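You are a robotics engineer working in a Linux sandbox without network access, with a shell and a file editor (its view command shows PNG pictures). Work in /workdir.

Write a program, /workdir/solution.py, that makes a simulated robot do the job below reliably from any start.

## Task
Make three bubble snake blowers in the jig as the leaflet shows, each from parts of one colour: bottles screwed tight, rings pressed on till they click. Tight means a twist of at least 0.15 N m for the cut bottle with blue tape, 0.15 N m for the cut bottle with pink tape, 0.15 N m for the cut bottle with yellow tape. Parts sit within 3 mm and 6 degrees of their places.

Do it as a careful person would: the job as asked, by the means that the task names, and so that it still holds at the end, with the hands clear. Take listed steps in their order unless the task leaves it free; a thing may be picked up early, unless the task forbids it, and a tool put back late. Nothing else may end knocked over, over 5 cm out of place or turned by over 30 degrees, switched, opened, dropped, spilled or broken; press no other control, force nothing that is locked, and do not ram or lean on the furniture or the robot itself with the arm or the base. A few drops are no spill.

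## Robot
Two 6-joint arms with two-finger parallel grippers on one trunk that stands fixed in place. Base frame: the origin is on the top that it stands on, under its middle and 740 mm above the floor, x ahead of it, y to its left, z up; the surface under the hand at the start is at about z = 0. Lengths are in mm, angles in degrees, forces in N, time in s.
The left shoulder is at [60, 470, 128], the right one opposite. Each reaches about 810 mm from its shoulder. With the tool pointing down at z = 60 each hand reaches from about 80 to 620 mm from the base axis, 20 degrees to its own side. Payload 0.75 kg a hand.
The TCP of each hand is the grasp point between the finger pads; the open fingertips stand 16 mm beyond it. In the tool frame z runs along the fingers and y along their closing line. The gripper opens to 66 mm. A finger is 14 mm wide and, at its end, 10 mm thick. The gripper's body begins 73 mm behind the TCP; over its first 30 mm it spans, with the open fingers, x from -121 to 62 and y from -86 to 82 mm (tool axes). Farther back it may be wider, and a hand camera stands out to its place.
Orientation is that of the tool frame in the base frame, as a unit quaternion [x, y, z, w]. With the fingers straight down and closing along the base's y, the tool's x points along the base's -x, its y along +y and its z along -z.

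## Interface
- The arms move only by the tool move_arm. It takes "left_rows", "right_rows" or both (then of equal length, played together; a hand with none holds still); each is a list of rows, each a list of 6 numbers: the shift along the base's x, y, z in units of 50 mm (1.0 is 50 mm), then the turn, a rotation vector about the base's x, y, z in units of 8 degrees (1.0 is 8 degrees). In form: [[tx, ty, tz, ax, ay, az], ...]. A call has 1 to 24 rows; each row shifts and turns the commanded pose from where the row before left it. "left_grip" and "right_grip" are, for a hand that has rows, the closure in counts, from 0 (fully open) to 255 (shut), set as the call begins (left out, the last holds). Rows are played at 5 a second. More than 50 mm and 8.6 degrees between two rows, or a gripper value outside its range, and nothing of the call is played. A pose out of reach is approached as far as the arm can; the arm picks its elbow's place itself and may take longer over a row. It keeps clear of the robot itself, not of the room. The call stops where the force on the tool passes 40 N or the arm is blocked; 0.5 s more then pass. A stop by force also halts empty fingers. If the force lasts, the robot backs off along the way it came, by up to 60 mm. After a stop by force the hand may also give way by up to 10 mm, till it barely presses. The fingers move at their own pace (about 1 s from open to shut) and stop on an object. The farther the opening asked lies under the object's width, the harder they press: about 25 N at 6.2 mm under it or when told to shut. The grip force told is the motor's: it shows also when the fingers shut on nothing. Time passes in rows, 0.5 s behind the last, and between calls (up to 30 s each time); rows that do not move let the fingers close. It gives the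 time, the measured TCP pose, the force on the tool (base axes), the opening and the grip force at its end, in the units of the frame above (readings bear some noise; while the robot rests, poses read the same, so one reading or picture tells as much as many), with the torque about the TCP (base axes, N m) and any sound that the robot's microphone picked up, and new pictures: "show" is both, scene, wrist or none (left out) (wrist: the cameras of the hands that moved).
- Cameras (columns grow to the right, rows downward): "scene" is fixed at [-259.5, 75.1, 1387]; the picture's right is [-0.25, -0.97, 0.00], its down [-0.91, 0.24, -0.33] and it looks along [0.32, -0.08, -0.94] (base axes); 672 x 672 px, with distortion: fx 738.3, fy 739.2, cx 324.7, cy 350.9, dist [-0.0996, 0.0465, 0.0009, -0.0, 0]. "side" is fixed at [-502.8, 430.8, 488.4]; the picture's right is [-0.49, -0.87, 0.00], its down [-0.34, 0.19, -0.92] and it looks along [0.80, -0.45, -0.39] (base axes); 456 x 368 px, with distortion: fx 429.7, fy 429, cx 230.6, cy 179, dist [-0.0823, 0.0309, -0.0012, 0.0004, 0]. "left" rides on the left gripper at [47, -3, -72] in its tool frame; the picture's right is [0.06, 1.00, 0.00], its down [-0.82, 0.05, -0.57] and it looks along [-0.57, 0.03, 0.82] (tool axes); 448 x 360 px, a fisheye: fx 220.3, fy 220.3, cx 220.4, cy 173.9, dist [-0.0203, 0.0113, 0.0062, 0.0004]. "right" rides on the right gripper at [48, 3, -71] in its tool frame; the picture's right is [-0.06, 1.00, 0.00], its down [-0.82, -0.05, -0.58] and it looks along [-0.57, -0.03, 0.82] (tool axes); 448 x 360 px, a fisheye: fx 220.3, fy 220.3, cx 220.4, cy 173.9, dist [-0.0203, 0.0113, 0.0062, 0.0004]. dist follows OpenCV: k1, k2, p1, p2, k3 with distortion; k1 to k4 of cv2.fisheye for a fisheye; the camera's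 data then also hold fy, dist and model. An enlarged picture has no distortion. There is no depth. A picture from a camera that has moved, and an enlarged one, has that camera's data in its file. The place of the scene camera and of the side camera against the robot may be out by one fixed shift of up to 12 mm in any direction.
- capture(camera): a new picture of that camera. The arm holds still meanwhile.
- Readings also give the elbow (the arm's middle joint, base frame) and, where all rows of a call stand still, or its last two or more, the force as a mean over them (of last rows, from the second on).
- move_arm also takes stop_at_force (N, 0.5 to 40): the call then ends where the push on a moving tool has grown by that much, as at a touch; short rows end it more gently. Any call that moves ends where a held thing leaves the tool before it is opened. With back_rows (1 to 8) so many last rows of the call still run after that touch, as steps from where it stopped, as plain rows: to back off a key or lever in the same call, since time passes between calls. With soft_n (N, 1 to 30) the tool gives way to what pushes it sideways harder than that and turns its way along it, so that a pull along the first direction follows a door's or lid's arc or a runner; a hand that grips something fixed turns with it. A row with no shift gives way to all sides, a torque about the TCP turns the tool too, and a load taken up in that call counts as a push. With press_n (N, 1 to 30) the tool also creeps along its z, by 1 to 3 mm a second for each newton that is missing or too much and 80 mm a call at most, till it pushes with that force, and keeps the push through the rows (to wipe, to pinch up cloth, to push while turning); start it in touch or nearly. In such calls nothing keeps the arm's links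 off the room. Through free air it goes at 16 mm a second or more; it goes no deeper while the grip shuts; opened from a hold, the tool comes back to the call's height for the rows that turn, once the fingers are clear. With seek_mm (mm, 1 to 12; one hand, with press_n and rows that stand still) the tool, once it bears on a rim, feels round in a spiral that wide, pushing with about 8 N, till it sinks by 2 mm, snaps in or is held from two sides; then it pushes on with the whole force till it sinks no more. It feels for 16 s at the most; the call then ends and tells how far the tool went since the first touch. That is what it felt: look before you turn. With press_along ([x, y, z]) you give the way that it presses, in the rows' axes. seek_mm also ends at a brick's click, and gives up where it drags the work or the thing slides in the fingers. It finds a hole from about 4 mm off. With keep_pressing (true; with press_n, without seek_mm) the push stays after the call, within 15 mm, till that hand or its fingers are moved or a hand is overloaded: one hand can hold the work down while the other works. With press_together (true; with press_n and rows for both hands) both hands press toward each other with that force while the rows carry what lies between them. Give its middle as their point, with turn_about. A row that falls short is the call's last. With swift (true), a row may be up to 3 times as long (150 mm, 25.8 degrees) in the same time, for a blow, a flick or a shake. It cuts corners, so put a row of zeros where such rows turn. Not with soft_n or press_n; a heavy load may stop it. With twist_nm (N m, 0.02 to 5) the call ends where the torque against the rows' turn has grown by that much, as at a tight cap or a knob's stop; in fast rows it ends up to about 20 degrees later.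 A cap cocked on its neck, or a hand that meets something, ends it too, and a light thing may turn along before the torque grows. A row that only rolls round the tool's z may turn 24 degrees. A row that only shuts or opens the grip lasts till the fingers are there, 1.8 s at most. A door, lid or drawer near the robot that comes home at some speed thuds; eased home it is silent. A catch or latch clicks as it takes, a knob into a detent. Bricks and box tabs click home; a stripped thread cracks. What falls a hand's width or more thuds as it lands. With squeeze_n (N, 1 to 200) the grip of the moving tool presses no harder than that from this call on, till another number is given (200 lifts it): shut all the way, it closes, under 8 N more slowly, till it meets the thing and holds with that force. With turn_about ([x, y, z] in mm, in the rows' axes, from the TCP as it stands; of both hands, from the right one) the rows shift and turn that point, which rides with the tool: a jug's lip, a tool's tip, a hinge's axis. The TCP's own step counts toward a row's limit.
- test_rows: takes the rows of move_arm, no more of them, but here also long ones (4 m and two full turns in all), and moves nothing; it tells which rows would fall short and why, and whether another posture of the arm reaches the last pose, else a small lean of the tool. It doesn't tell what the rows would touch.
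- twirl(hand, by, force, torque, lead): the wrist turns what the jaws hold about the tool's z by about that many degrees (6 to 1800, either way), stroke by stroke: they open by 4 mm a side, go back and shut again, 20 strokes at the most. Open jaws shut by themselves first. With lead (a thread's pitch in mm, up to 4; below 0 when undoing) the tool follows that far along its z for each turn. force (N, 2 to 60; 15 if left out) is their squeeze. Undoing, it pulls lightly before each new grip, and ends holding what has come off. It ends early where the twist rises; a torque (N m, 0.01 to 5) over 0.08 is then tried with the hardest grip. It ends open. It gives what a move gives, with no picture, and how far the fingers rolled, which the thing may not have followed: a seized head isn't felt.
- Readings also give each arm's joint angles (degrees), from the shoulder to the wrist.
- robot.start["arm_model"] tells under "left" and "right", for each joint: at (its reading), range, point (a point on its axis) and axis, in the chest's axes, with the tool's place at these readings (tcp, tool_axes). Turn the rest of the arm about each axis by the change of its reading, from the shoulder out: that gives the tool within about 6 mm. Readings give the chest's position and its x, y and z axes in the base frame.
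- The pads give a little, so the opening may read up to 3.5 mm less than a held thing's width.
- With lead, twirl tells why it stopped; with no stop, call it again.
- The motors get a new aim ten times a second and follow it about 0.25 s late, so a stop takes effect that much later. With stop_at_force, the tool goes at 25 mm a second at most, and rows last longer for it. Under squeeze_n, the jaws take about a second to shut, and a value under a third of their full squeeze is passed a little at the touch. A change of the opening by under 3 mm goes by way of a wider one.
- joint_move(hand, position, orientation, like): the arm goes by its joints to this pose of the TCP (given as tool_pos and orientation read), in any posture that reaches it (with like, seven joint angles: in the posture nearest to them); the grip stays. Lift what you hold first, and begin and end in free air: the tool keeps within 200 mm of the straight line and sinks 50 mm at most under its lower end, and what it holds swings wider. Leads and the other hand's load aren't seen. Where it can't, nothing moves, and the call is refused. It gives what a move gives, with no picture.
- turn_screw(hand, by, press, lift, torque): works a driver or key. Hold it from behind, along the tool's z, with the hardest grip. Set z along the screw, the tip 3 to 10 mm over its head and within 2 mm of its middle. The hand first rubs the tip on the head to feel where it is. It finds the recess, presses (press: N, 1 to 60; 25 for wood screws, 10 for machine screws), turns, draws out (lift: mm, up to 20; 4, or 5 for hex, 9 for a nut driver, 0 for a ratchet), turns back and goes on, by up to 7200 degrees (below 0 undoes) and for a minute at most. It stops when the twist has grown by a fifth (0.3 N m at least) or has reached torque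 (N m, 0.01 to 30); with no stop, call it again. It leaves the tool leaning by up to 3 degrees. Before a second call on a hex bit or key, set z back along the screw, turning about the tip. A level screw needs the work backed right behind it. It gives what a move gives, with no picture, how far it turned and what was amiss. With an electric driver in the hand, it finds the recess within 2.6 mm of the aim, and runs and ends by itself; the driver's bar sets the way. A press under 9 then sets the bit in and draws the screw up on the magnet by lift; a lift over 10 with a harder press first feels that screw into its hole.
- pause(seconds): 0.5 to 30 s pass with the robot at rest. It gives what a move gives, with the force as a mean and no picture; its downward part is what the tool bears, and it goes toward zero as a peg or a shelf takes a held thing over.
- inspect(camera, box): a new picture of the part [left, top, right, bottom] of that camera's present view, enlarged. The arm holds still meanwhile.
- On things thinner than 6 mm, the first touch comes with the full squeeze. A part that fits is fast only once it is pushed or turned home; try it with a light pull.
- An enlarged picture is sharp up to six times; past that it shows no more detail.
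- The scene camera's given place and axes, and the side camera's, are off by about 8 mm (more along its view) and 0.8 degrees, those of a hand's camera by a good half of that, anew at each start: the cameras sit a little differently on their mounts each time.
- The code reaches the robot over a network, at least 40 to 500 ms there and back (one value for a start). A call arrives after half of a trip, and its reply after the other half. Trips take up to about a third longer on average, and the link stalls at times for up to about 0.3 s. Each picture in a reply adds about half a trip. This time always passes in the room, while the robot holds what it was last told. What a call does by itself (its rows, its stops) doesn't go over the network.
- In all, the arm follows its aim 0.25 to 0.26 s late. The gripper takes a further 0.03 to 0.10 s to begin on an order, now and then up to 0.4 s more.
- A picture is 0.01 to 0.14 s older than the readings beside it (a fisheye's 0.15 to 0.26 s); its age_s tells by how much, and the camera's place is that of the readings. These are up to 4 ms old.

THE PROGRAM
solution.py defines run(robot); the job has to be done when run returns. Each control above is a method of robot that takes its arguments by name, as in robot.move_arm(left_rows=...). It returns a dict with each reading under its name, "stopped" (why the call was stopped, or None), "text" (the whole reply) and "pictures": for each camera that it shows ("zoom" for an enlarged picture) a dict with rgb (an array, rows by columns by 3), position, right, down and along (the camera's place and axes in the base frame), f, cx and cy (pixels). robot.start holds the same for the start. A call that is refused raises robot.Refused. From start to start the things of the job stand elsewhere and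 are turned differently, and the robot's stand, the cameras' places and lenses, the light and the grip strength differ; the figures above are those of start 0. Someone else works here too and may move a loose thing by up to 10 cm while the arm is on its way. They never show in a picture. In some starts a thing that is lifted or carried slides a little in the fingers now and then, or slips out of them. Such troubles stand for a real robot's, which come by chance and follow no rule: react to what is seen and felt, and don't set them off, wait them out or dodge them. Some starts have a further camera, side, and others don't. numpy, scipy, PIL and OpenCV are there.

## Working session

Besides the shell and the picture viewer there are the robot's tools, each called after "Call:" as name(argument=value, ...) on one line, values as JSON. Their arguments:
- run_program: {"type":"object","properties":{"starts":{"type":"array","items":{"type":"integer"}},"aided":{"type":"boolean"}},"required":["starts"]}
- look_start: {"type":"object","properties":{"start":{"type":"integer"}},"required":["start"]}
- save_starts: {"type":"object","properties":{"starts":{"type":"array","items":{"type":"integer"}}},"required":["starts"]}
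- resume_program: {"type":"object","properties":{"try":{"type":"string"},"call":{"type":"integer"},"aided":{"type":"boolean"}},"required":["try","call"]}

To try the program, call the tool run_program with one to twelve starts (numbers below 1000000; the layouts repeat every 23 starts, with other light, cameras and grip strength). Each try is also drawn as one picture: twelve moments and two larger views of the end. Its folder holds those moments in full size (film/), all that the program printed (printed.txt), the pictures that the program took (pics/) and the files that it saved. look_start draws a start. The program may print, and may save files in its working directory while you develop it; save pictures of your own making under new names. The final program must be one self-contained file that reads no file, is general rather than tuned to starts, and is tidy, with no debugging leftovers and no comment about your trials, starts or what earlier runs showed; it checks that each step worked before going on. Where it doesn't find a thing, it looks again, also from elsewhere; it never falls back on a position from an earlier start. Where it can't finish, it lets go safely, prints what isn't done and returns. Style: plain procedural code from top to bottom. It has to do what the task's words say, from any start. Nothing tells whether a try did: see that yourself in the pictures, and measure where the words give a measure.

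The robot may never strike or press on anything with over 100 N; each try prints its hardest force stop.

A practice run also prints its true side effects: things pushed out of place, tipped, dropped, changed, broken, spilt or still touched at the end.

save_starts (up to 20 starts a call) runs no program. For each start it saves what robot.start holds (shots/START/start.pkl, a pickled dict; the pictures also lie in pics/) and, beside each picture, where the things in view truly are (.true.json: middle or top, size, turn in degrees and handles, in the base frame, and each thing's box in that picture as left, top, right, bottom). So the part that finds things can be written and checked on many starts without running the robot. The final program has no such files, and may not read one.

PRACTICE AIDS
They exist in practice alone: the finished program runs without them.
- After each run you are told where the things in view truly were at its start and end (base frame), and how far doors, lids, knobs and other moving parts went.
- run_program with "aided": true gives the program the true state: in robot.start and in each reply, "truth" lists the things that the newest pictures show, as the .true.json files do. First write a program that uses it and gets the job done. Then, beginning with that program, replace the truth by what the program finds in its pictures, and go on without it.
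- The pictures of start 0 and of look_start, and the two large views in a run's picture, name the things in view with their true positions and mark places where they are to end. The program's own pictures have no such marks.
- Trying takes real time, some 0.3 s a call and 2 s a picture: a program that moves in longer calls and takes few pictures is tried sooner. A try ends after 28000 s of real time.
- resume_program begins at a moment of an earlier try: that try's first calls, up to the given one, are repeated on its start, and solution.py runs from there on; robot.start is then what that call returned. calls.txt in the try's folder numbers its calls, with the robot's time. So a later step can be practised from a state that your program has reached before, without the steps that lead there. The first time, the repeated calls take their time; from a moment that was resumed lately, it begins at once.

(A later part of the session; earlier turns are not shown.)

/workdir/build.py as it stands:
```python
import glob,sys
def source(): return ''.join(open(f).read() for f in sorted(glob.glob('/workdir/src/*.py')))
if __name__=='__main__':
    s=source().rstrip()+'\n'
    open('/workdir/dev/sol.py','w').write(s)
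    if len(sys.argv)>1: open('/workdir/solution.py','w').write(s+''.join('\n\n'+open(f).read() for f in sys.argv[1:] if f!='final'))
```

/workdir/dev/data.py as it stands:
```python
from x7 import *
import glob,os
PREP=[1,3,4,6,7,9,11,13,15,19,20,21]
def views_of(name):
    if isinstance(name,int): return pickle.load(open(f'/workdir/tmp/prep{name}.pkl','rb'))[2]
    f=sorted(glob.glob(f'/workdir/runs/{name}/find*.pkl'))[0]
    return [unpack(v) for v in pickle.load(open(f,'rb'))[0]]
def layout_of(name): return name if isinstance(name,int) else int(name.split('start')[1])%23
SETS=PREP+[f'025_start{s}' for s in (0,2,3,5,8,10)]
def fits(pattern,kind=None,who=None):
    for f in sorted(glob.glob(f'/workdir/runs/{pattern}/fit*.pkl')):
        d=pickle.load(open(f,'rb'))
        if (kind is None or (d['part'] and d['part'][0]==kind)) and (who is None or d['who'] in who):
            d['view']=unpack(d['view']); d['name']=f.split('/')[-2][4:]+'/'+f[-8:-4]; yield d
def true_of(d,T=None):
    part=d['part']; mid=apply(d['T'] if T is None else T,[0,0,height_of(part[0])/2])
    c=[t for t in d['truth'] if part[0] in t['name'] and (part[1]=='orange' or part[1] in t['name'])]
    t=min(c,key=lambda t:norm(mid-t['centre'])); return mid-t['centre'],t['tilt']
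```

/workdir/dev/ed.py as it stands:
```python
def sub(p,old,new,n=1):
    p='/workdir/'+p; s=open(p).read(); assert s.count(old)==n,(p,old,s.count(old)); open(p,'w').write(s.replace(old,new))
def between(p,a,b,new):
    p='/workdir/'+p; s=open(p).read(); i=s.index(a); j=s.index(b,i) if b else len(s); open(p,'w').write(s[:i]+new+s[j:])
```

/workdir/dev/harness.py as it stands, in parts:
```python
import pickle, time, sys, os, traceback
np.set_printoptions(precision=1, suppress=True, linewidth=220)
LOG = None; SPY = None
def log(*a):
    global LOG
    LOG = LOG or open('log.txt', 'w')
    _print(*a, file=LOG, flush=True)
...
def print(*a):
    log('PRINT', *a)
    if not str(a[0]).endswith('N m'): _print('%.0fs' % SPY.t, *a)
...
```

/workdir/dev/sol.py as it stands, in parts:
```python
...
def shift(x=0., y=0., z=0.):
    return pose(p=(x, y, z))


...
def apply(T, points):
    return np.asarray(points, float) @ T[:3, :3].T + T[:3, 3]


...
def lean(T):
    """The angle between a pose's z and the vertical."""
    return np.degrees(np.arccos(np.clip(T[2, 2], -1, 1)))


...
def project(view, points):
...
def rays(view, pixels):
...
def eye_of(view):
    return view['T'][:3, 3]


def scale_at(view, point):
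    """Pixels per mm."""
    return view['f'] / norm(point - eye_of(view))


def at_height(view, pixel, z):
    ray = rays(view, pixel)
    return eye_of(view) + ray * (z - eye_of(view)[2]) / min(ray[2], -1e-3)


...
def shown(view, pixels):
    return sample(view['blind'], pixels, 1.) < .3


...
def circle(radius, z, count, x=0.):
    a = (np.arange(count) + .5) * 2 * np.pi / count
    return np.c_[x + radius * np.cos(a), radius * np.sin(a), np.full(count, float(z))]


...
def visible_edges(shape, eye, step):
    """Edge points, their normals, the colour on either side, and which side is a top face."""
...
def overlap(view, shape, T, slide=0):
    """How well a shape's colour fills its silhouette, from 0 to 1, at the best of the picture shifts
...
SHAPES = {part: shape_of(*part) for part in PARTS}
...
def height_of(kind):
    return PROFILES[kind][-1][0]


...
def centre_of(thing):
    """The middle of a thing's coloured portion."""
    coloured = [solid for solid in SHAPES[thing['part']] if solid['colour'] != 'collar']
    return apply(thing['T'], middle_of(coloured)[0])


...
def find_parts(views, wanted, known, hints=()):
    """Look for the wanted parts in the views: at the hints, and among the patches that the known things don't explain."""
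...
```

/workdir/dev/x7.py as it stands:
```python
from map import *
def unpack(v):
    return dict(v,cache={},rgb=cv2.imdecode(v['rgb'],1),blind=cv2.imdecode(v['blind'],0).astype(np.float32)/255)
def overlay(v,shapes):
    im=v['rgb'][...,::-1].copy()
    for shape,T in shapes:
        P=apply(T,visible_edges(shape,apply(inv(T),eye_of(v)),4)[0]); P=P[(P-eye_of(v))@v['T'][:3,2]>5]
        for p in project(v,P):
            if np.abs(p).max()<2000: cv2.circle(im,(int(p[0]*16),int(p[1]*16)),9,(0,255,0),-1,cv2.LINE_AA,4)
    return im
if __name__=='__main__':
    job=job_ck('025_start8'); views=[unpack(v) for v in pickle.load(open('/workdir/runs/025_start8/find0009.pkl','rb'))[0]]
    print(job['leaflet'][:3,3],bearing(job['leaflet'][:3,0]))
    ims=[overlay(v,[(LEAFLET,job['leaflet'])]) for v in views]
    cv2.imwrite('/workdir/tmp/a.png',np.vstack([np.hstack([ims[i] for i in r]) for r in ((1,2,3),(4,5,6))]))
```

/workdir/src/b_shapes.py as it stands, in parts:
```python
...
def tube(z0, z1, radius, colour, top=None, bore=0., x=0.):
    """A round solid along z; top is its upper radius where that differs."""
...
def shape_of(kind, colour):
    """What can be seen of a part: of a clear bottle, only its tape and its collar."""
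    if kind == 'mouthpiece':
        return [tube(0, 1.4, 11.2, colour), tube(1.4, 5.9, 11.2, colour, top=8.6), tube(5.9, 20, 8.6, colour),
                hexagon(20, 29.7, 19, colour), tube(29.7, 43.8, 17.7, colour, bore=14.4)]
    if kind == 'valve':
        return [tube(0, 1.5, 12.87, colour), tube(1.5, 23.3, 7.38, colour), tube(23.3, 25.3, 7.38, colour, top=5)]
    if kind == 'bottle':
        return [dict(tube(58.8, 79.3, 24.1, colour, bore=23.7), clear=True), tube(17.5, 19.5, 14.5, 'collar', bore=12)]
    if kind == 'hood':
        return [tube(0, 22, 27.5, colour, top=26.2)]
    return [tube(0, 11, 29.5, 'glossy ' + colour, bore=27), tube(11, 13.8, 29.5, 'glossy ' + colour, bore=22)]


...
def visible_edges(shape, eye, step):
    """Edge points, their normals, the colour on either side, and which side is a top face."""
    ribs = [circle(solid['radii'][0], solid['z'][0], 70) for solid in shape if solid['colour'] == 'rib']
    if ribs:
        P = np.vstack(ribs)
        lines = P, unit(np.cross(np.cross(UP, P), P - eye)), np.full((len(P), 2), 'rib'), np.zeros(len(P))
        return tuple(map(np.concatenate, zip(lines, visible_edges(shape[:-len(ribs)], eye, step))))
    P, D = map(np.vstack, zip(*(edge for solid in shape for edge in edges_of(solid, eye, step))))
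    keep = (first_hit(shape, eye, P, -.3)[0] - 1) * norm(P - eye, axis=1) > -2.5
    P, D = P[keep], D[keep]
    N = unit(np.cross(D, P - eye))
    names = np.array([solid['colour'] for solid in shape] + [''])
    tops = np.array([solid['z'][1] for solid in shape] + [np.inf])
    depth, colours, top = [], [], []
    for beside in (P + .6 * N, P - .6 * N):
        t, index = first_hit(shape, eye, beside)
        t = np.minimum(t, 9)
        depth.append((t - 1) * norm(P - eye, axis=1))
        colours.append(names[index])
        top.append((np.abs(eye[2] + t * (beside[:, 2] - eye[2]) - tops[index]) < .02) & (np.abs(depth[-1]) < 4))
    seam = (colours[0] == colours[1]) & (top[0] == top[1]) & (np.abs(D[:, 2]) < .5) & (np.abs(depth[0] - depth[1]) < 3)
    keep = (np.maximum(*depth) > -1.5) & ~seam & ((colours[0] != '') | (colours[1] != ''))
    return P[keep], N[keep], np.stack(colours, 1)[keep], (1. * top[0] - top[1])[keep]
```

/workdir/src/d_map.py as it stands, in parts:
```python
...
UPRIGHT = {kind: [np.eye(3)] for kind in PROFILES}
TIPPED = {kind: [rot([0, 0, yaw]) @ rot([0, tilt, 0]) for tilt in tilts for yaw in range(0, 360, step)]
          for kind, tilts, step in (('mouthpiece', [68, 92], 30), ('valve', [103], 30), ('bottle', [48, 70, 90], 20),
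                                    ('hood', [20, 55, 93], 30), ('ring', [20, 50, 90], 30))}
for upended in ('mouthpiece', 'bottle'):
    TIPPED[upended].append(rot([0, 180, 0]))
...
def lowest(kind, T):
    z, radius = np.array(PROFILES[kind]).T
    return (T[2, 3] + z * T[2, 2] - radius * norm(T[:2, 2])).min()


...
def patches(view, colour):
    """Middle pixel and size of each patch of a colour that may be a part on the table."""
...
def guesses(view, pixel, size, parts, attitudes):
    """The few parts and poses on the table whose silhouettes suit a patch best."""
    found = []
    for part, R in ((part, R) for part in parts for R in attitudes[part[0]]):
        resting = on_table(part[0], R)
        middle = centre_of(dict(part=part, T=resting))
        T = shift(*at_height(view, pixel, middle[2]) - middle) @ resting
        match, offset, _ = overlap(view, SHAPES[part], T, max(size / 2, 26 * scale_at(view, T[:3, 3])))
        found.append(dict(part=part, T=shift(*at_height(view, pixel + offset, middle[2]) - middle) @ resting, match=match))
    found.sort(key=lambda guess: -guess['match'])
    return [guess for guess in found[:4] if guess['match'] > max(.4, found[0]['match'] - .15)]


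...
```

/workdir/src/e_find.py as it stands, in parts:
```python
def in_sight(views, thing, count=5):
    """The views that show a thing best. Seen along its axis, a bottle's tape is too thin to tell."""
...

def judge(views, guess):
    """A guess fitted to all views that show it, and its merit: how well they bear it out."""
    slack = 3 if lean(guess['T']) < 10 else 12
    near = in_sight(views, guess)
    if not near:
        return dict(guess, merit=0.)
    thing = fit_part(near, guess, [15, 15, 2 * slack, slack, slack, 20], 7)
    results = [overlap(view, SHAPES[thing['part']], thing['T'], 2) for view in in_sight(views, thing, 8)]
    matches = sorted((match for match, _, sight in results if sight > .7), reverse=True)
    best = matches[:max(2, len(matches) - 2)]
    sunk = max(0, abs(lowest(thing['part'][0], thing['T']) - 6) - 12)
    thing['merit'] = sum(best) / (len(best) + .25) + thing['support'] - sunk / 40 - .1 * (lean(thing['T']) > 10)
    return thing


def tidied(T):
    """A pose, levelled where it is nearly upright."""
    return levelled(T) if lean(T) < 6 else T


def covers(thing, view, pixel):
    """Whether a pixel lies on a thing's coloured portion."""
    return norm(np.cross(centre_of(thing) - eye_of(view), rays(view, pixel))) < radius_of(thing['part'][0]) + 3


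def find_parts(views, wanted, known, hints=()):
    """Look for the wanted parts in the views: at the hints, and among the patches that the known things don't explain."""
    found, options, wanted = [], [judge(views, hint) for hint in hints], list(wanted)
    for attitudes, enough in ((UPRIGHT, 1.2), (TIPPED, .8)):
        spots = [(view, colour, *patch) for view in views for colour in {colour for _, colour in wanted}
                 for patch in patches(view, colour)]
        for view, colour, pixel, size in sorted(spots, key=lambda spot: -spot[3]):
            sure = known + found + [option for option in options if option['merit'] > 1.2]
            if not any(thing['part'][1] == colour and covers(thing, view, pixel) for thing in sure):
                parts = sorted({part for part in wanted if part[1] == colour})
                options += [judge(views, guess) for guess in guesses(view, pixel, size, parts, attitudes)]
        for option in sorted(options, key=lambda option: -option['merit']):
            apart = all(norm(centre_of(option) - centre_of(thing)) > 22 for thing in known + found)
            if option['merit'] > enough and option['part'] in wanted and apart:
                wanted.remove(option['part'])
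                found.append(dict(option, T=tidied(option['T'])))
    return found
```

```bash
cd /workdir; ls runs/037_start*/find*.pkl | tr '\n' ' '; ls runs/036*/ | head -60 | tr '\n' ' '; cat dev/drop1.py
```

```text
runs/037_start51/find0009.pkl runs/037_start51/find0094.pkl runs/037_start51/find0123.pkl runs/037_start51/find0169.pkl runs/037_start51/find0194.pkl runs/037_start51/find0236.pkl runs/037_start51/find0318.pkl runs/037_start51/find0383.pkl runs/037_start51/find0411.pkl runs/037_start51/find0438.pkl runs/037_start54/find0009.pkl runs/037_start54/find0036.pkl runs/037_start54/find0067.pkl runs/037_start54/find0077.pkl runs/037_start54/find0141.pkl runs/037_start54/find0151.pkl runs/037_start54/find0193.pkl runs/037_start54/find0203.pkl runs/037_start54/find0244.pkl runs/037_start54/find0254.pkl runs/037_start54/find0274.pkl runs/037_start54/find0286.pkl runs/037_start54/find0296.pkl runs/037_start54/find0305.pkl runs/037_start54/find0315.pkl runs/037_start54/find0324.pkl runs/037_start54/find0334.pkl runs/037_start54/find0343.pkl runs/037_start54/find0353.pkl runs/037_start57/find0009.pkl runs/037_start57/find0036.pkl runs/037_start57/find0096.pkl runs/037_start57/find0130.pkl runs/037_start57/find0155.pkl runs/037_start57/find0204.pkl runs/037_start57/find0213.pkl runs/037_start57/find0222.pkl runs/037_start62/find0009.pkl runs/037_start62/find0019.pkl runs/037_start62/find0064.pkl runs/037_start62/find0120.pkl runs/037_start62/find0139.pkl runs/037_start62/find0255.pkl runs/037_start62/find0276.pkl runs/037_start62/find0298.pkl runs/037_start64/find0009.pkl runs/037_start64/find0051.pkl runs/037_start64/find0079.pkl runs/037_start64/find0089.pkl runs/037_start64/find0117.pkl runs/037_start64/find0128.pkl runs/037_start64/find0350.pkl runs/037_start64/find0408.pkl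 runs/037_start64/find0435.pkl runs/037_start64/find0444.pkl runs/037_start64/find0453.pkl runs/037_start64/find0462.pkl runs/037_start69/find0009.pkl runs/037_start69/find0036.pkl runs/037_start69/find0078.pkl runs/037_start69/find0106.pkl runs/037_start69/find0140.pkl runs/037_start69/find0376.pkl runs/037_start69/find0407.pkl runs/037_start69/find0437.pkl runs/036_start10/: after.pkl calls.txt drop0027.pkl drop0027_hood_0.jpg drop0048.pkl drop0048_hood_0.jpg drop0078.pkl drop0078_ring_24.jpg drop0097.pkl drop0097_ring_0.jpg drop0117.pkl drop0117_ring_0.jpg drop0140.pkl drop0140_valve_0.jpg drop0162.pkl drop0162_valve_0.jpg drop0187.pkl drop0187_valve_0.jpg drop0208.pkl drop0208_mouthpiece_69.jpg drop0228.pkl drop0228_mouthpiece_90.jpg drop0249.pkl drop0249_mouthpiece_90.jpg drop0273.pkl drop0273_bottle_90.jpg drop0295.pkl drop0295_bottle_78.jpg film film.png find0009.pkl fit0014.jpg fit0014.pkl fit0032.jpg fit0032.pkl fit0056.jpg fit0056.pkl fit0064.jpg fit0064.pkl fit0083.jpg fit0083.pkl fit0102.jpg fit0102.pkl fit0122.jpg fit0122.pkl fit0147.jpg fit0147.pkl fit0167.jpg fit0167.pkl fit0193.jpg fit0193.pkl fit0214.jpg fit0214.pkl fit0234.jpg fit0234.pkl fit0254.jpg fit0254.pkl fit0278.jpg fit0278.pkl def _run(robot):
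    job = new_job(robot); survey(job)
    rng = np.random.default_rng(int(abs(robot.start['left_tool_pos'][0]) * 10))
    order = [t for kind in ('hood', 'ring', 'valve', 'mouthpiece', 'bottle') for t in job['things'] if t['part'][0] == kind]
    Z = {'mouthpiece': 12.6, 'valve': 42.6, 'bottle': 44.3, 'hood': 140, 'ring': 151}
    for thing in order:
        kind = thing['part'][0]
        try:
            colour = thing['part'][1] if kind != 'valve' else 'pink'
            goal = job['jig'] @ shift(SOCKETS[colour], 0, Z[kind])
            move = dict(best_move(job, place_for(job, thing, thing['T']), place_for(job, thing, goal, colour)), thing=thing)
            if np.isinf(move['cost']) or not pick(job, move): continue
            arm = move['arm']
            q = next(sighting_places(job, arm, move['goal']))
            path = route(job, arm, q); n = int(rng.integers(1, len(path) + 1))
            drive(job, {arm['hand']: path[:n]})
            before = thing['T'].copy(); arm['held'] = None
            set_fingers(job, arm, 66)
            robot.pause(seconds=3)
            lift(job, arm, 60); forget(job, thing)
            robot.capture(camera='scene')
            c = [t for t in SPY.truth if kind in t['name'] and (kind == 'valve' or thing['part'][1] in t['name'])]
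            c = [t for t in c if all(norm(centre_of(o)[:2] - t['centre'][:2]) > 14 for o in job['things'] if o['part'] == thing['part'])] or c
            t = min(c, key=lambda t: norm(before[:2, 3] - t['centre'][:2])) if c else None
            log('DROP', name_of(thing), before[:3, 3].round(), 'lean %.0f ->' % lean(before), t and (t['centre'], t['tilt']), 'dist %.0f' % norm(before[:2, 3] - t['centre'][:2]) if t else '')
            if t:
                job['things'].append(dict(thing, T=shift(*t['centre'][:2], max(0, t['centre'][2] - height_of(kind) / 2))))
                p = np.array(t['centre'], float)
                try:
                    travel(job, arm, vantage(job, arm, pointing(p + UP * 45, bearing(p - SHOULDER * [1, SIDE[arm['hand']], 1])), p))
                    v = zoom(job, arm, p, 45); pickle.dump((pack(v), t, thing['part']), open('drop%04d.pkl' % SPY.n, 'wb'))
                    cv2.imwrite('drop%04d_%s_%d.jpg' % (SPY.n, kind, t['tilt']), v['rgb'][..., ::-1])
                except RuntimeError as e: log('PRINT', e)
        except RuntimeError as e:
            log('PRINT', e)
            for arm in job['arms'].values():
                if arm['held']: let_go(job, arm)
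    go_home(job)
    views = tour(job, STATIONS, 235); robot.capture(camera='scene')
    pickle.dump(([pack(v) for v in views], SPY.truth), open('after.pkl', 'wb'))
```

```bash
cd /workdir; cat > dev/t21.py <<'EOF'
from data import *
# list the truth of mouthpieces / valves at each fit in run 037
for r in (51,54,57,62,64,69):
    print('==',r)
    last=None
    for d in fits(f'037_start{r}'):
        if d['part'] and d['part'][0] in ('mouthpiece','valve') and d['who'] in ('pick','stays_at','set_down'):
            try: e,t=true_of(d)
            except ValueError: e,t=None,-1
            if t>5 or (e is not None and norm(e)>9): print(d['name'],d['who'],d['part'],d['ok'],'lean %.0f'%lean(d['T']),'true tilt',t,None if e is None else (apply(d['T'],[0,0,height_of(d['part'][0])/2])-e).round())
EOF
cd dev; OMP_NUM_THREADS=1 python3 t21.py; grep -h "FOUND" ../runs/037_start64/log.txt | tail -3 | tr ';' '\n' | grep valve; tail -30 ../runs/037_start64/printed.txt | cut -c1-200
```

```text
== 51
start51/0150 stays_at ('mouthpiece', 'yellow') True lean 2 true tilt 57 [ 307. -206.   50.]
start51/0155 pick ('mouthpiece', 'yellow') True lean 6 true tilt 57 [ 307. -206.   50.]
start51/0174 pick ('mouthpiece', 'yellow') True lean 20 true tilt 57 [ 307. -206.   50.]
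start51/0179 pick ('mouthpiece', 'yellow') True lean 23 true tilt 57 [ 307. -206.   50.]
start51/0199 pick ('mouthpiece', 'yellow') True lean 4 true tilt 57 [ 307. -206.   50.]
start51/0229 stays_at ('mouthpiece', 'yellow') False lean 0 true tilt 90 [ 308. -382.   19.]
start51/0274 pick ('mouthpiece', 'pink') True lean 89 true tilt 90 [ 226. -183.   19.]
start51/0323 pick ('mouthpiece', 'yellow') True lean 89 true tilt 90 [ 308. -382.   19.]
start51/0358 pick ('valve', 'orange') True lean 2 true tilt 0 [555. 301.  13.]
start51/0472 pick ('valve', 'orange') True lean 105 true tilt 104 [169.  71.  10.]
start51/0497 stays_at ('valve', 'orange') True lean 1 true tilt 0 [ 307. -100.   56.]
start51/0502 pick ('valve', 'orange') True lean 104 true tilt 104 [497.  72.  10.]
start51/0527 set_down ('valve', 'orange') True lean 104 true tilt 104 [455. 413.  10.]
start51/0532 pick ('valve', 'orange') True lean 105 true tilt 104 [455. 413.  10.]
== 54
start54/0157 pick ('mouthpiece', 'blue') True lean 90 true tilt 90 [322. 240.  19.]
start54/0182 set_down ('mouthpiece', 'blue') True lean 89 true tilt 90 [400. 421.  19.]
start54/0208 pick ('mouthpiece', 'blue') True lean 89 true tilt 90 [400. 421.  19.]
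start54/0259 pick ('mouthpiece', 'yellow') True lean 56 true tilt 180 [ 388. -152.   22.]
== 57
start57/0135 pick ('mouthpiece', 'yellow') True lean 1 true tilt 180 [384. -75.  22.]
== 62
start62/0045 stays_at ('mouthpiece', 'pink') False lean 0 true tilt 180 [ 240. -106.   34.]
start62/0049 stays_at ('mouthpiece', 'pink') False lean 0 true tilt 180 [ 240. -106.   34.]
start62/0053 stays_at ('mouthpiece', 'pink') False lean 0 true tilt 180 [ 240. -106.   34.]
start62/0090 stays_at ('mouthpiece', 'yellow') True lean 2 true tilt 58 [ 253. -156.   50.]
start62/0125 pick ('mouthpiece', 'pink') True lean 0 true tilt 180 [ 240. -106.   34.]
start62/0144 pick ('mouthpiece', 'yellow') True lean 0 true tilt 58 [ 253. -156.   50.]
start62/0228 set_down ('mouthpiece', 'yellow') True lean 1 true tilt 90 [ 384. -186.   19.]
start62/0235 pick ('mouthpiece', 'pink') True lean 0 true tilt 180 [ 239. -106.   34.]
== 64
start64/0032 stays_at ('mouthpiece', 'blue') False lean 1 true tilt 90 [438.  86.  19.]
start64/0036 stays_at ('mouthpiece', 'blue') False lean 1 true tilt 90 [438.  86.  19.]
start64/0040 stays_at ('mouthpiece', 'blue') False lean 0 true tilt 90 [438.  86.  19.]
start64/0094 pick ('mouthpiece', 'yellow') True lean 0 true tilt 180 [ 324. -144.   34.]
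start64/0122 pick ('mouthpiece', 'pink') False lean 0 true tilt 0 [368. 400.  22.]
start64/0133 pick ('mouthpiece', 'pink') True lean 1 true tilt 0 [368. 400.  22.]
start64/0190 pick ('mouthpiece', 'blue') True lean 88 true tilt 90 [439.  89.  19.]
start64/0222 pick ('mouthpiece', 'yellow') True lean 90 true tilt 90 [494. -79.  19.]
start64/0249 set_down ('mouthpiece', 'yellow') True lean 91 true tilt 90 [ 369. -333.   19.]
start64/0254 pick ('mouthpiece', 'yellow') True lean 92 true tilt 90 [ 369. -333.   19.]
== 69
start69/0059 stays_at ('mouthpiece', 'pink') True lean 0 true tilt 68 [ 305. -101.   51.]
start69/0063 stays_at ('mouthpiece', 'pink') True lean 1 true tilt 68 [ 305. -101.   51.]
start69/0067 stays_at ('mouthpiece', 'pink') True lean 1 true tilt 68 [ 305. -101.   51.]
start69/0083 pick ('mouthpiece', 'pink') True lean 67 true tilt 68 [ 305. -101.   51.]
start69/0111 pick ('mouthpiece', 'pink') True lean 11 true tilt 58 [305. -98.  50.]
start69/0116 pick ('mouthpiece', 'pink') True lean 7 true tilt 58 [305. -98.  50.]
start69/0121 pick ('mouthpiece', 'pink') True lean 4 true tilt 58 [305. -98.  50.]
start69/0145 pick ('mouthpiece', 'pink') True lean 0 true tilt 60 [305. -98.  50.]
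start69/0281 pick ('mouthpiece', 'blue') True lean 90 true tilt 90 [281. 186.  19.]
 orange valve [357. -74.  12.] l178 m1.30
 orange valve [357. -74.  13.] l178 m1.28
 orange valve [357. -74.  13.] l179 m1.29
107s the held thing left the tool 5
243s the held thing left the tool 4
434s the held thing left the tool 3
528s the pink mouthpiece is not where it was
943s the held thing left the tool 2
1109s the held thing left the tool 1
1222s the held thing left the tool 0
1278s no way to fit a valve
1353s no way to fit a valve
1428s no way to fit a valve
1502s no way to fit a valve
1502s Not done: pink valve, blue bottle, pink bottle, yellow bottle, blue hood, pink hood, yellow hood, blue ring, pink ring, yellow ring
```

```bash
cd /workdir; cat > dev/crop.py <<'EOF'
from data import *
def crops(views,p,r=45,size=220,n=6,things=()):
    out=[]
    for v in sorted([v for v in views if shown(v,project(v,[p]))[0] and scale_at(v,p)>.3],key=lambda v:-scale_at(v,p))[:n]:
        c=project(v,p); h=r*scale_at(v,p); k=size/2/h
        im=cv2.warpAffine(v['rgb'][...,::-1],np.array([[k,0,size/2-k*c[0]],[0,k,size/2-k*c[1]]]),(size,size),flags=cv2.INTER_CUBIC)
        for t in things:
            P=apply(t['T'],visible_edges(SHAPES[t['part']],apply(inv(t['T']),eye_of(v)),2.5)[0])
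            for q in (project(v,P)-c)*k+size/2: cv2.circle(im,(int(q[0]),int(q[1])),0,(0,255,0),-1)
        out.append(im)
    return np.hstack(out+[np.zeros((size,size,3),np.uint8)]*(n-len(out)))
def load(run,n):
    vs,wanted,known,res=pickle.load(open(f'/workdir/runs/037_start{run}/find{n:04d}.pkl','rb'))
    return [unpack(v) for v in vs],wanted,known,res
if __name__=='__main__':
    rows=[]
    for run,n,p in ((64,435,[358,-76,13]),(54,244,[388,-152,22]),(57,130,[384,-75,22]),(62,120,[240,-106,34]),(62,120,[253,-156,50]),(64,89,[324,-144,34])):
        views,_,_,res=load(run,n); p=np.array(p,float)
        near=[t for t in res if norm(centre_of(t)-p)<35]
        print(run,n,[(t['part'],round(lean(t['T'])),round(t['merit'],2),centre_of(t).round()) for t in near])
        rows.append(crops(views,p,things=near))
    cv2.imwrite('/workdir/tmp/c.png',np.vstack(rows))
EOF
cd dev; OMP_NUM_THREADS=1 python3 crop.py
```

```text
64 435 [(('valve', 'orange'), 151, np.float64(1.12), array([359., -67.,   9.]))]
54 244 [(('ring', 'yellow'), 0, np.float64(1.29), array([ 384., -153.,    7.]))]
57 130 [(('mouthpiece', 'yellow'), 0, np.float64(1.25), array([382., -71.,  13.]))]
62 120 [(('mouthpiece', 'pink'), 0, np.float64(1.24), array([ 239., -107.,   26.]))]
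62 120 [(('mouthpiece', 'yellow'), 0, np.float64(1.05), array([ 250., -159.,   40.]))]
64 89 [(('mouthpiece', 'yellow'), 0, np.float64(1.46), array([ 322., -139.,   21.]))]
```

View /workdir/tmp/c.png

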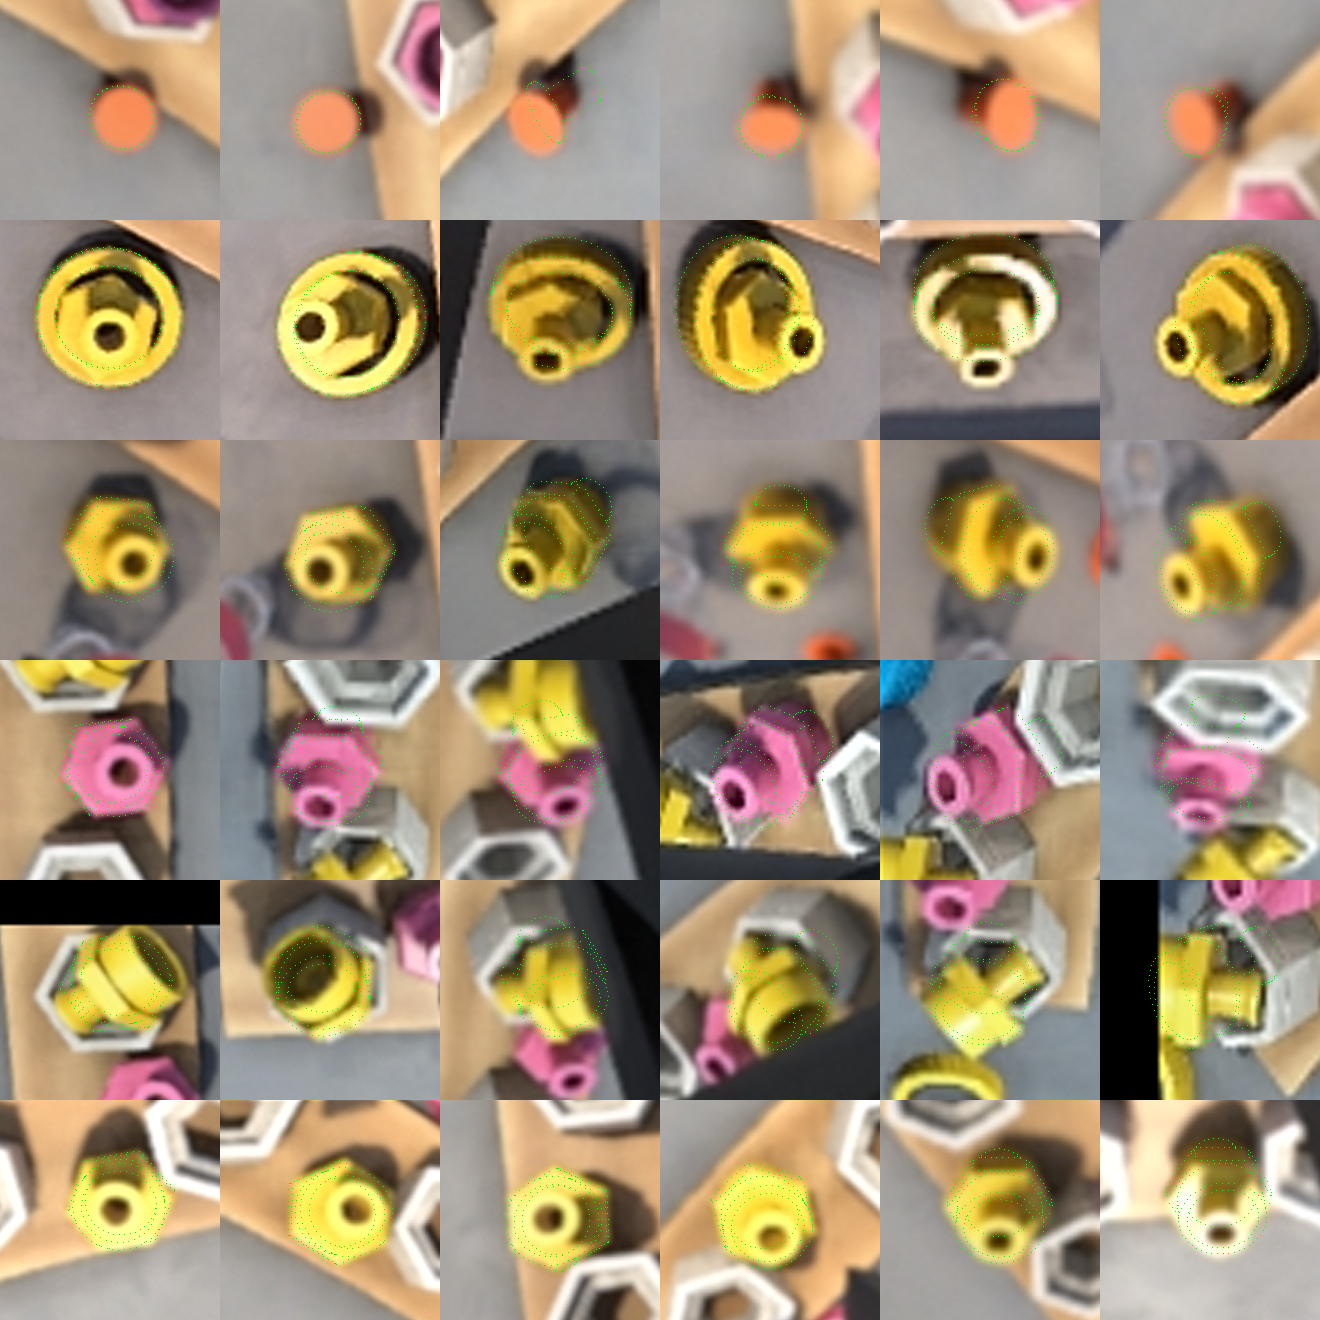

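```bash
cd /workdir; cat > dev/t22.py <<'EOF'
from data import *
import collections
M=collections.defaultdict(list)
for f in sorted(glob.glob('/workdir/runs/03[5-7]*/find00[01]*.pkl')):
    res=pickle.load(open(f,'rb'))[3]
    for t in res: M[t['part'][0],lean(t['T'])>10].append((t['merit'],t['support']))
for k in sorted(M):
    a=np.array(M[k]); print(k,len(a),'merit',np.percentile(a[:,0],[0,5,25,50,95]).round(2),'sup',np.percentile(a[:,1],[0,5,25,50,95]).round(2))
S=collections.defaultdict(list)
for f in glob.glob('/workdir/runs/03[1-7]*/log.txt'):
    for l in open(f):
        w=l.split()
        if len(w)>8 and w[0].startswith('fit') and w[3]=='ok' and '037' not in f: S[w[2].split('-')[0],w[1]].append((float(w[6]),float(w[8])))
for k in sorted(S):
    a=np.array(S[k]); print(k,len(a),'sup',np.percentile(a[:,0],[0,2,10,50]).round(2),'match',np.percentile(a[:,1],[0,2,10,50]).round(2))
EOF
cd dev; sed -i 's/precision=1/precision=2/' x7.py 2>/dev/null; OMP_NUM_THREADS=1 python3 t22.py; cat x7.py t13.py
```

```text
('bottle', np.False_) 67 merit [0.9 1.  1.1 1.2 1.3] sup [0.3 0.3 0.4 0.4 0.5]
('bottle', np.True_) 9 merit [1.1 1.1 1.2 1.2 1.3] sup [0.4 0.4 0.5 0.5 0.5]
('hood', np.False_) 84 merit [1.5 1.6 1.6 1.7 1.7] sup [0.6 0.7 0.8 0.8 0.9]
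('mouthpiece', np.False_) 83 merit [1.2 1.4 1.5 1.6 1.7] sup [0.5 0.6 0.7 0.7 0.8]
('mouthpiece', np.True_) 1 merit [1.5 1.5 1.5 1.5 1.5] sup [0.7 0.7 0.7 0.7 0.7]
('ring', np.False_) 84 merit [1.2 1.3 1.4 1.4 1.6] sup [0.5 0.6 0.7 0.7 0.8]
('valve', np.False_) 84 merit [1.4 1.5 1.6 1.6 1.7] sup [0.6 0.7 0.8 0.9 0.9]
('bottle', 'measure_in_hand') 63 sup [0.1 0.2 0.2 0.2] match [0.1 0.1 0.1 0.5]
('bottle', 'pick') 75 sup [0.2 0.2 0.2 0.2] match [0.1 0.1 0.2 0.4]
('bottle', 'set_down') 25 sup [0.2 0.2 0.2 0.2] match [0.1 0.1 0.2 0.4]
('bottle', 'sight_seat') 33 sup [0.1 0.1 0.2 0.2] match [0.  0.  0.1 0.2]
('bottle', 'stays_at') 35 sup [0.2 0.2 0.2 0.3] match [0.1 0.1 0.2 0.4]
('hood', 'measure_in_hand') 33 sup [0.3 0.4 0.4 0.4] match [0.9 0.9 0.9 1. ]
('hood', 'pick') 44 sup [0.3 0.3 0.3 0.4] match [0.9 0.9 1.  1. ]
('hood', 'sight_seat') 35 sup [0.3 0.3 0.4 0.4] match [0.9 0.9 0.9 0.9]
('hood', 'stays_at') 33 sup [0.3 0.3 0.4 0.5] match [0.9 0.9 0.9 1. ]
('mouthpiece', 'measure_in_hand') 65 sup [0.3 0.4 0.5 0.6] match [0.8 0.8 0.9 0.9]
('mouthpiece', 'pick') 82 sup [0.1 0.2 0.5 0.6] match [0.8 0.8 0.9 0.9]
('mouthpiece', 'set_down') 9 sup [0.6 0.6 0.6 0.7] match [0.9 0.9 0.9 0.9]
('mouthpiece', 'sight_seat') 101 sup [0.3 0.4 0.5 0.6] match [0.5 0.5 0.5 0.8]
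('mouthpiece', 'stays_at') 54 sup [0.4 0.4 0.5 0.6] match [0.7 0.8 0.8 0.9]
('ring', 'measure_in_hand') 38 sup [0.4 0.4 0.4 0.4] match [0.6 0.6 0.7 0.7]
('ring', 'pick') 45 sup [0.3 0.3 0.3 0.4] match [0.7 0.7 0.7 0.8]
('ring', 'set_down') 3 sup [0.4 0.4 0.4 0.4] match [0.9 0.9 0.9 0.9]
('ring', 'stays_at') 33 sup [0.3 0.4 0.4 0.4] match [0.6 0.6 0.6 0.7]
('socket', 'sight_seat') 56 sup [0.2 0.2 0.2 0.3] match [0. 0. 0. 0.]
('valve', 'measure_in_hand') 63 sup [0.4 0.5 0.5 0.6] match [0.8 0.8 0.9 0.9]
('valve', 'pick') 63 sup [0.3 0.4 0.5 0.5] match [0.8 0.8 0.9 0.9]
('valve', 'stays_at') 50 sup [0.2 0.2 0.3 0.4] match [0.5 0.5 0.6 0.7]
from map import *
def unpack(v):
    return dict(v,cache={},rgb=cv2.imdecode(v['rgb'],1),blind=cv2.imdecode(v['blind'],0).astype(np.float32)/255)
def overlay(v,shapes):
    im=v['rgb'][...,::-1].copy()
    for shape,T in shapes:
        P=apply(T,visible_edges(shape,apply(inv(T),eye_of(v)),4)[0]); P=P[(P-eye_of(v))@v['T'][:3,2]>5]
        for p in project(v,P):
            if np.abs(p).max()<2000: cv2.circle(im,(int(p[0]*16),int(p[1]*16)),9,(0,255,0),-1,cv2.LINE_AA,4)
    return im
if __name__=='__main__':
    job=job_ck('025_start8'); views=[unpack(v) for v in pickle.load(open('/workdir/runs/025_start8/find0009.pkl','rb'))[0]]
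    print(job['leaflet'][:3,3],bearing(job['leaflet'][:3,0]))
    ims=[overlay(v,[(LEAFLET,job['leaflet'])]) for v in views]
    cv2.imwrite('/workdir/tmp/a.png',np.vstack([np.hstack([ims[i] for i in r]) for r in ((1,2,3),(4,5,6))]))
from data import *
def rep(s,found,lim):
    th=truth(s); out=[]; used=[]
    mid=lambda g: apply(g['T'],[0,0,height_of(g['part'][0])/2])
    for t in th:
        if t['part'][0]=='peg': continue
        c=[g for g in found if g['part']==t['part']]
        g=min(c,key=lambda g:norm(mid(g)-t['centre'])) if c else None
        if g is None or norm(mid(g)-t['centre'])>18: out.append(f"MISS {'-'.join(t['part'])} {np.array(t['centre']).astype(int)} t{t['tilt']}"); continue
        used.append(id(g))
        if abs(t['tilt']-lean(g['T']))>5 or g['merit']<lim or norm(mid(g)-t['centre'])>9: out.append(f"{'-'.join(t['part'])} {np.array(t['centre']).astype(int)} err {(mid(g)-t['centre']).round().astype(int)} t{t['tilt']}/{lean(g['T']):.0f} m{g['merit']:.2f} s{g['support']:.2f}")
    out+=[f"FALSE {'-'.join(g['part'])} {mid(g).astype(int)} t{lean(g['T']):.0f} m{g['merit']:.2f} s{g['support']:.2f}" for g in found if id(g) not in used]
    return out
if __name__=='__main__':
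    for d in sorted(glob.glob('/workdir/runs/'+sys.argv[1])):
        f=d+'/find0009.pkl'
        if not os.path.exists(f): continue
        v,w,k,r=pickle.load(open(f,'rb'))
        print(d[-11:],'L%d'%layout_of(d),*rep(layout_of(d),r,1.1),sep=' | ')
```

```bash
cd /workdir; cp -r src tmp/src_ctx5; grep -h "stays_at mouthpiece" runs/037*/log.txt | cut -c1-75 | awk '{print $1,$4,$7,$9}' | tr '\n' ';'; cat > dev/t23.py <<'EOF'
from crop import *
CASES=[(64,435,'valve',[358,-76,13],180),(54,244,'yellow',[388,-152,22],180),(54,254,'yellow',[388,-152,22],180),(57,130,'yellow',[384,-75,22],180),(62,120,'pink',[240,-106,34],180),(62,120,'yellow',[253,-156,50],58),(62,139,'yellow',[253,-156,50],58),
 (64,89,'yellow',[324,-144,34],180),(51,169,'yellow',[307,-206,50],57),(51,194,'yellow',[307,-206,50],57),(69,78,'pink',[305,-101,51],68),(69,106,'pink',[305,-98,50],58),(69,140,'pink',[305,-98,50],58),(54,141,'blue',[322,240,19],90),(51,236,'yellow',[308,-382,19],90),(64,51,'blue',[438,86,19],90)]
rows=[]
for run,n,c,p,tilt in CASES[int(sys.argv[1])::2]:
    views,wanted,known,res=load(run,n); p=np.array(p,float)
    part=('valve','orange') if c=='valve' else ('mouthpiece',c)
    mid=lambda g: apply(g['T'],[0,0,height_of(g['part'][0])/2])
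    others=known+[t for t in res if not(t['part']==part and (c!='valve' or norm(mid(t)-p)<40))]
    t0=time.time(); r=find_parts(views,[part],others)
    print(run,n,c,'true',tilt,[(round(lean(t['T'])),round(t['merit'],2),round(t['support'],2),(mid(t)-p).round()) for t in r],'%.1fs'%(time.time()-t0),len(views),flush=True)
    rows.append(crops(views,p,things=r,size=150))
cv2.imwrite(f'/workdir/tmp/c{sys.argv[1]}.png',np.vstack(rows))
EOF
cat > dev/both.sh <<'EOF'
cd /workdir; python3 build.py; cd dev; export OMP_NUM_THREADS=1
python3 $1 0 $2 > /workdir/tmp/o0.txt 2>&1 & python3 $1 1 $2 > /workdir/tmp/o1.txt 2>&1; wait; cat /workdir/tmp/o0.txt /workdir/tmp/o1.txt | sed 's/np.float64//g; s/array//g'
EOF
bash dev/both.sh t23.py
```

```text
fit0064 ok 0.62 0.87;fit0150 ok 0.11 0.74;fit0229 NONE 0.04 0.00;fit0307 ok 0.73 0.79;fit0351 ok 0.79 0.92;fit0232 ok 0.52 0.78;fit0066 ok 0.67 0.83;fit0192 ok 0.76 0.68;fit0045 NONE 0.01 0.00;fit0049 NONE 0.01 0.00;fit0053 NONE 0.01 0.00;fit0090 ok 0.19 0.81;fit0032 NONE 0.03 0.00;fit0036 NONE 0.02 0.00;fit0040 NONE 0.02 0.00;fit0159 ok 0.67 0.83;fit0215 ok 0.70 0.94;fit0283 ok 0.65 0.80;fit0059 ok 0.13 0.82;fit0063 ok 0.09 0.59;fit0067 ok 0.16 0.79;fit0207 ok 0.63 0.83;fit0274 ok 0.65 0.84;fit0313 ok 0.76 0.75;64 435 valve true 180 [(151, (1.12), 0.44, ([ 1.,  9., -4.]))] 14.5s 14
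54 254 yellow true 180 [(57, (0.84), 0.25, ([-5., -4.,  9.]))] 41.8s 28
62 120 pink true 180 [(0, (1.23), 0.48, ([-1., -1., -8.]))] 1.6s 14
62 139 yellow true 58 [] 0.4s 3
51 169 yellow true 57 [(7, (1.09), 0.35, ([  9.,   4., -10.]))] 11.1s 3
69 78 pink true 68 [(69, (1.06), 0.62, ([ 2.,  4., -0.]))] 35.8s 14
69 140 pink true 58 [(0, (0.95), 0.24, ([  7.,  11., -16.]))] 10.1s 3
51 236 yellow true 90 [(91, (1.55), 0.81, ([ 6.,  2., -1.]))] 4.3s 3
54 244 yellow true 180 [] 19.5s 14
57 130 yellow true 180 [(0, (1.25), 0.5, ([-2.,  4., -9.]))] 4.7s 14
62 120 yellow true 58 [(0, (0.87), 0.23, ([  2.,  -1., -21.]))] 137.9s 14
64 89 yellow true 180 [(0, (1.46), 0.6, ([ -2.,   5., -13.]))] 27.1s 28
51 194 yellow true 57 [(6, (1.08), 0.33, ([  9.,   4., -10.]))] 10.9s 3
69 106 pink true 58 [(9, (1.0), 0.24, ([  1.,  13., -16.]))] 27.7s 14
54 141 blue true 90 [(90, (1.53), 0.76, ([ 1., -2.,  0.]))] 9.8s 14
64 51 blue true 90 [(90, (1.2), 0.54, ([-3.,  4., -4.]))] 12.4s 14
```

```bash
cd /workdir; python3 - <<'EOF'
import sys; sys.path.insert(0,'dev')
from ed import *
sub('src/b_shapes.py',"return [tube(0, 1.4, 11.2, colour), tube(1.4","return [tube(0, 1.4, 11.2, colour, bore=6), tube(1.4")
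sub('src/b_shapes.py',"tops = np.array([solid['z'][1] for solid in shape] + [np.inf])","tops = np.array([solid['z'][int(eye[2] > solid['z'][0])] for solid in shape] + [np.inf])")
sub('src/d_map.py',"for upended in ('mouthpiece', 'bottle'):","for upended in ('mouthpiece', 'valve', 'bottle'):")
sub('src/d_map.py',"""        found.append(dict(part=part, T=shift(*at_height(view, pixel + offset, middle[2]) - middle) @ resting, match=match))
""","""        T = shift(*at_height(view, pixel + offset, middle[2]) - middle) @ resting
        found.append(dict(part=part, T=T, match=match, ray=rays(view, pixel + offset)))
""")
sub('src/e_find.py','''def judge(views, guess):''','''def raised(views, guess):
    """A guess moved up its line of sight till the other views agree, as it may rest on another thing."""
    near = in_sight(views, guess)
    poses = [shift(*guess['ray'] / guess['ray'][2] * rise) @ guess['T'] for rise in range(0, 41, 10)]
    return dict(guess, T=max(poses, key=lambda T: sum(overlap(view, SHAPES[guess['part']], T, 3)[0] for view in near)))


def judge(views, guess):''')
sub('src/e_find.py',"""    sunk = max(0, abs(lowest(thing['part'][0], thing['T']) - 6) - 12)
""","""    sunk = max(0, abs(lowest(thing['part'][0], thing['T']) - 15) - 21)
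""")
between('src/e_find.py','def find_parts(','    return found','''def find_parts(views, wanted, known, hints=()):
    """Look for the wanted parts in the views: at the hints, and among the patches that the known things don't explain."""
    found, options, wanted = [], [judge(views, hint) for hint in hints], list(wanted)
    for attitudes in (UPRIGHT, TIPPED):
        spots = [(view, colour, *patch) for view in views for colour in {colour for _, colour in wanted}
                 for patch in patches(view, colour)]
        for view, colour, pixel, size in sorted(spots, key=lambda spot: -spot[3]):
            sure = known + found + [option for option in options if option['merit'] > SURE[option['part'][0]]]
            if not any(thing['part'][1] == colour and covers(thing, view, pixel) for thing in sure):
                parts = sorted({part for part in wanted if part[1] == colour})
                options += [judge(views, raised(views, guess)) for guess in guesses(view, pixel, size, parts, attitudes)]
        for option in sorted(options, key=lambda option: -option['merit']):
            enough = SURE[option['part'][0]] if attitudes is UPRIGHT else .8
            apart = all(norm(centre_of(option) - centre_of(thing)) > 22 for thing in known + found)
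            if option['merit'] > enough and option['part'] in wanted and apart:
                wanted.remove(option['part'])
                found.append(dict(option, T=tidied(option['T'])))
''')
s=open('src/e_find.py').read()
open('src/e_find.py','w').write("SURE = {'mouthpiece': 1.5, 'valve': 1.45, 'bottle': 1.2, 'hood': 1.2, 'ring': 1.2}  # the merit that leaves no doubt\n\n\n"+s)
EOF
cat dev/ed.py; tail -8 src/e_find.py; bash dev/both.sh t23.py
```

```text
def sub(p,old,new,n=1):
    p='/workdir/'+p; s=open(p).read(); assert s.count(old)==n,(p,old,s.count(old)); open(p,'w').write(s.replace(old,new))
def between(p,a,b,new):
    p='/workdir/'+p; s=open(p).read(); i=s.index(a); j=s.index(b,i) if b else len(s); open(p,'w').write(s[:i]+new+s[j:])
            enough = SURE[option['part'][0]] if attitudes is UPRIGHT else .8
            apart = all(norm(centre_of(option) - centre_of(thing)) > 22 for thing in known + found)
            if option['merit'] > enough and option['part'] in wanted and apart:
                wanted.remove(option['part'])
                found.append(dict(option, T=tidied(option['T'])))
    return found
Still running in the background as job /tmp/bash_jobs.1000/632b2d461c3d (pid 6336).
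```

```bash
cd /workdir; cat tmp/o0.txt tmp/o1.txt | sed 's/np.float64//g; s/array//g'; kill -- -$(cat /tmp/bash_jobs.1000/632b2d461c3d/pid)
```

```text
64 435 valve true 180 [(176, (1.31), 0.59, ([-1.,  2., -1.]))] 17.1s 14
54 254 yellow true 180 [(57, (0.84), 0.25, ([-5., -4.,  9.]))] 50.2s 28
62 120 pink true 180 [(180, (1.36), 0.69, ([-2., -1.,  0.]))] 44.0s 14
62 139 yellow true 58 [] 0.4s 3
51 169 yellow true 57 [(57, (1.48), 0.73, ([3., 2., 1.]))] 13.3s 3
69 78 pink true 68 [(69, (1.38), 0.63, ([2., 4., 0.]))] 44.8s 14
69 140 pink true 58 [(59, (1.39), 0.67, ([3., 5., 0.]))] 11.9s 3
51 236 yellow true 90 [(91, (1.55), 0.81, ([ 6.,  2., -1.]))] 4.9s 3
54 244 yellow true 180 [] 23.3s 14
57 130 yellow true 180 [(179, (1.45), 0.66, ([-3.,  3., -0.]))] 69.2s 14
62 120 yellow true 58 [(57, (1.4), 0.65, ([-1., -2.,  0.]))] 165.8s 14
```

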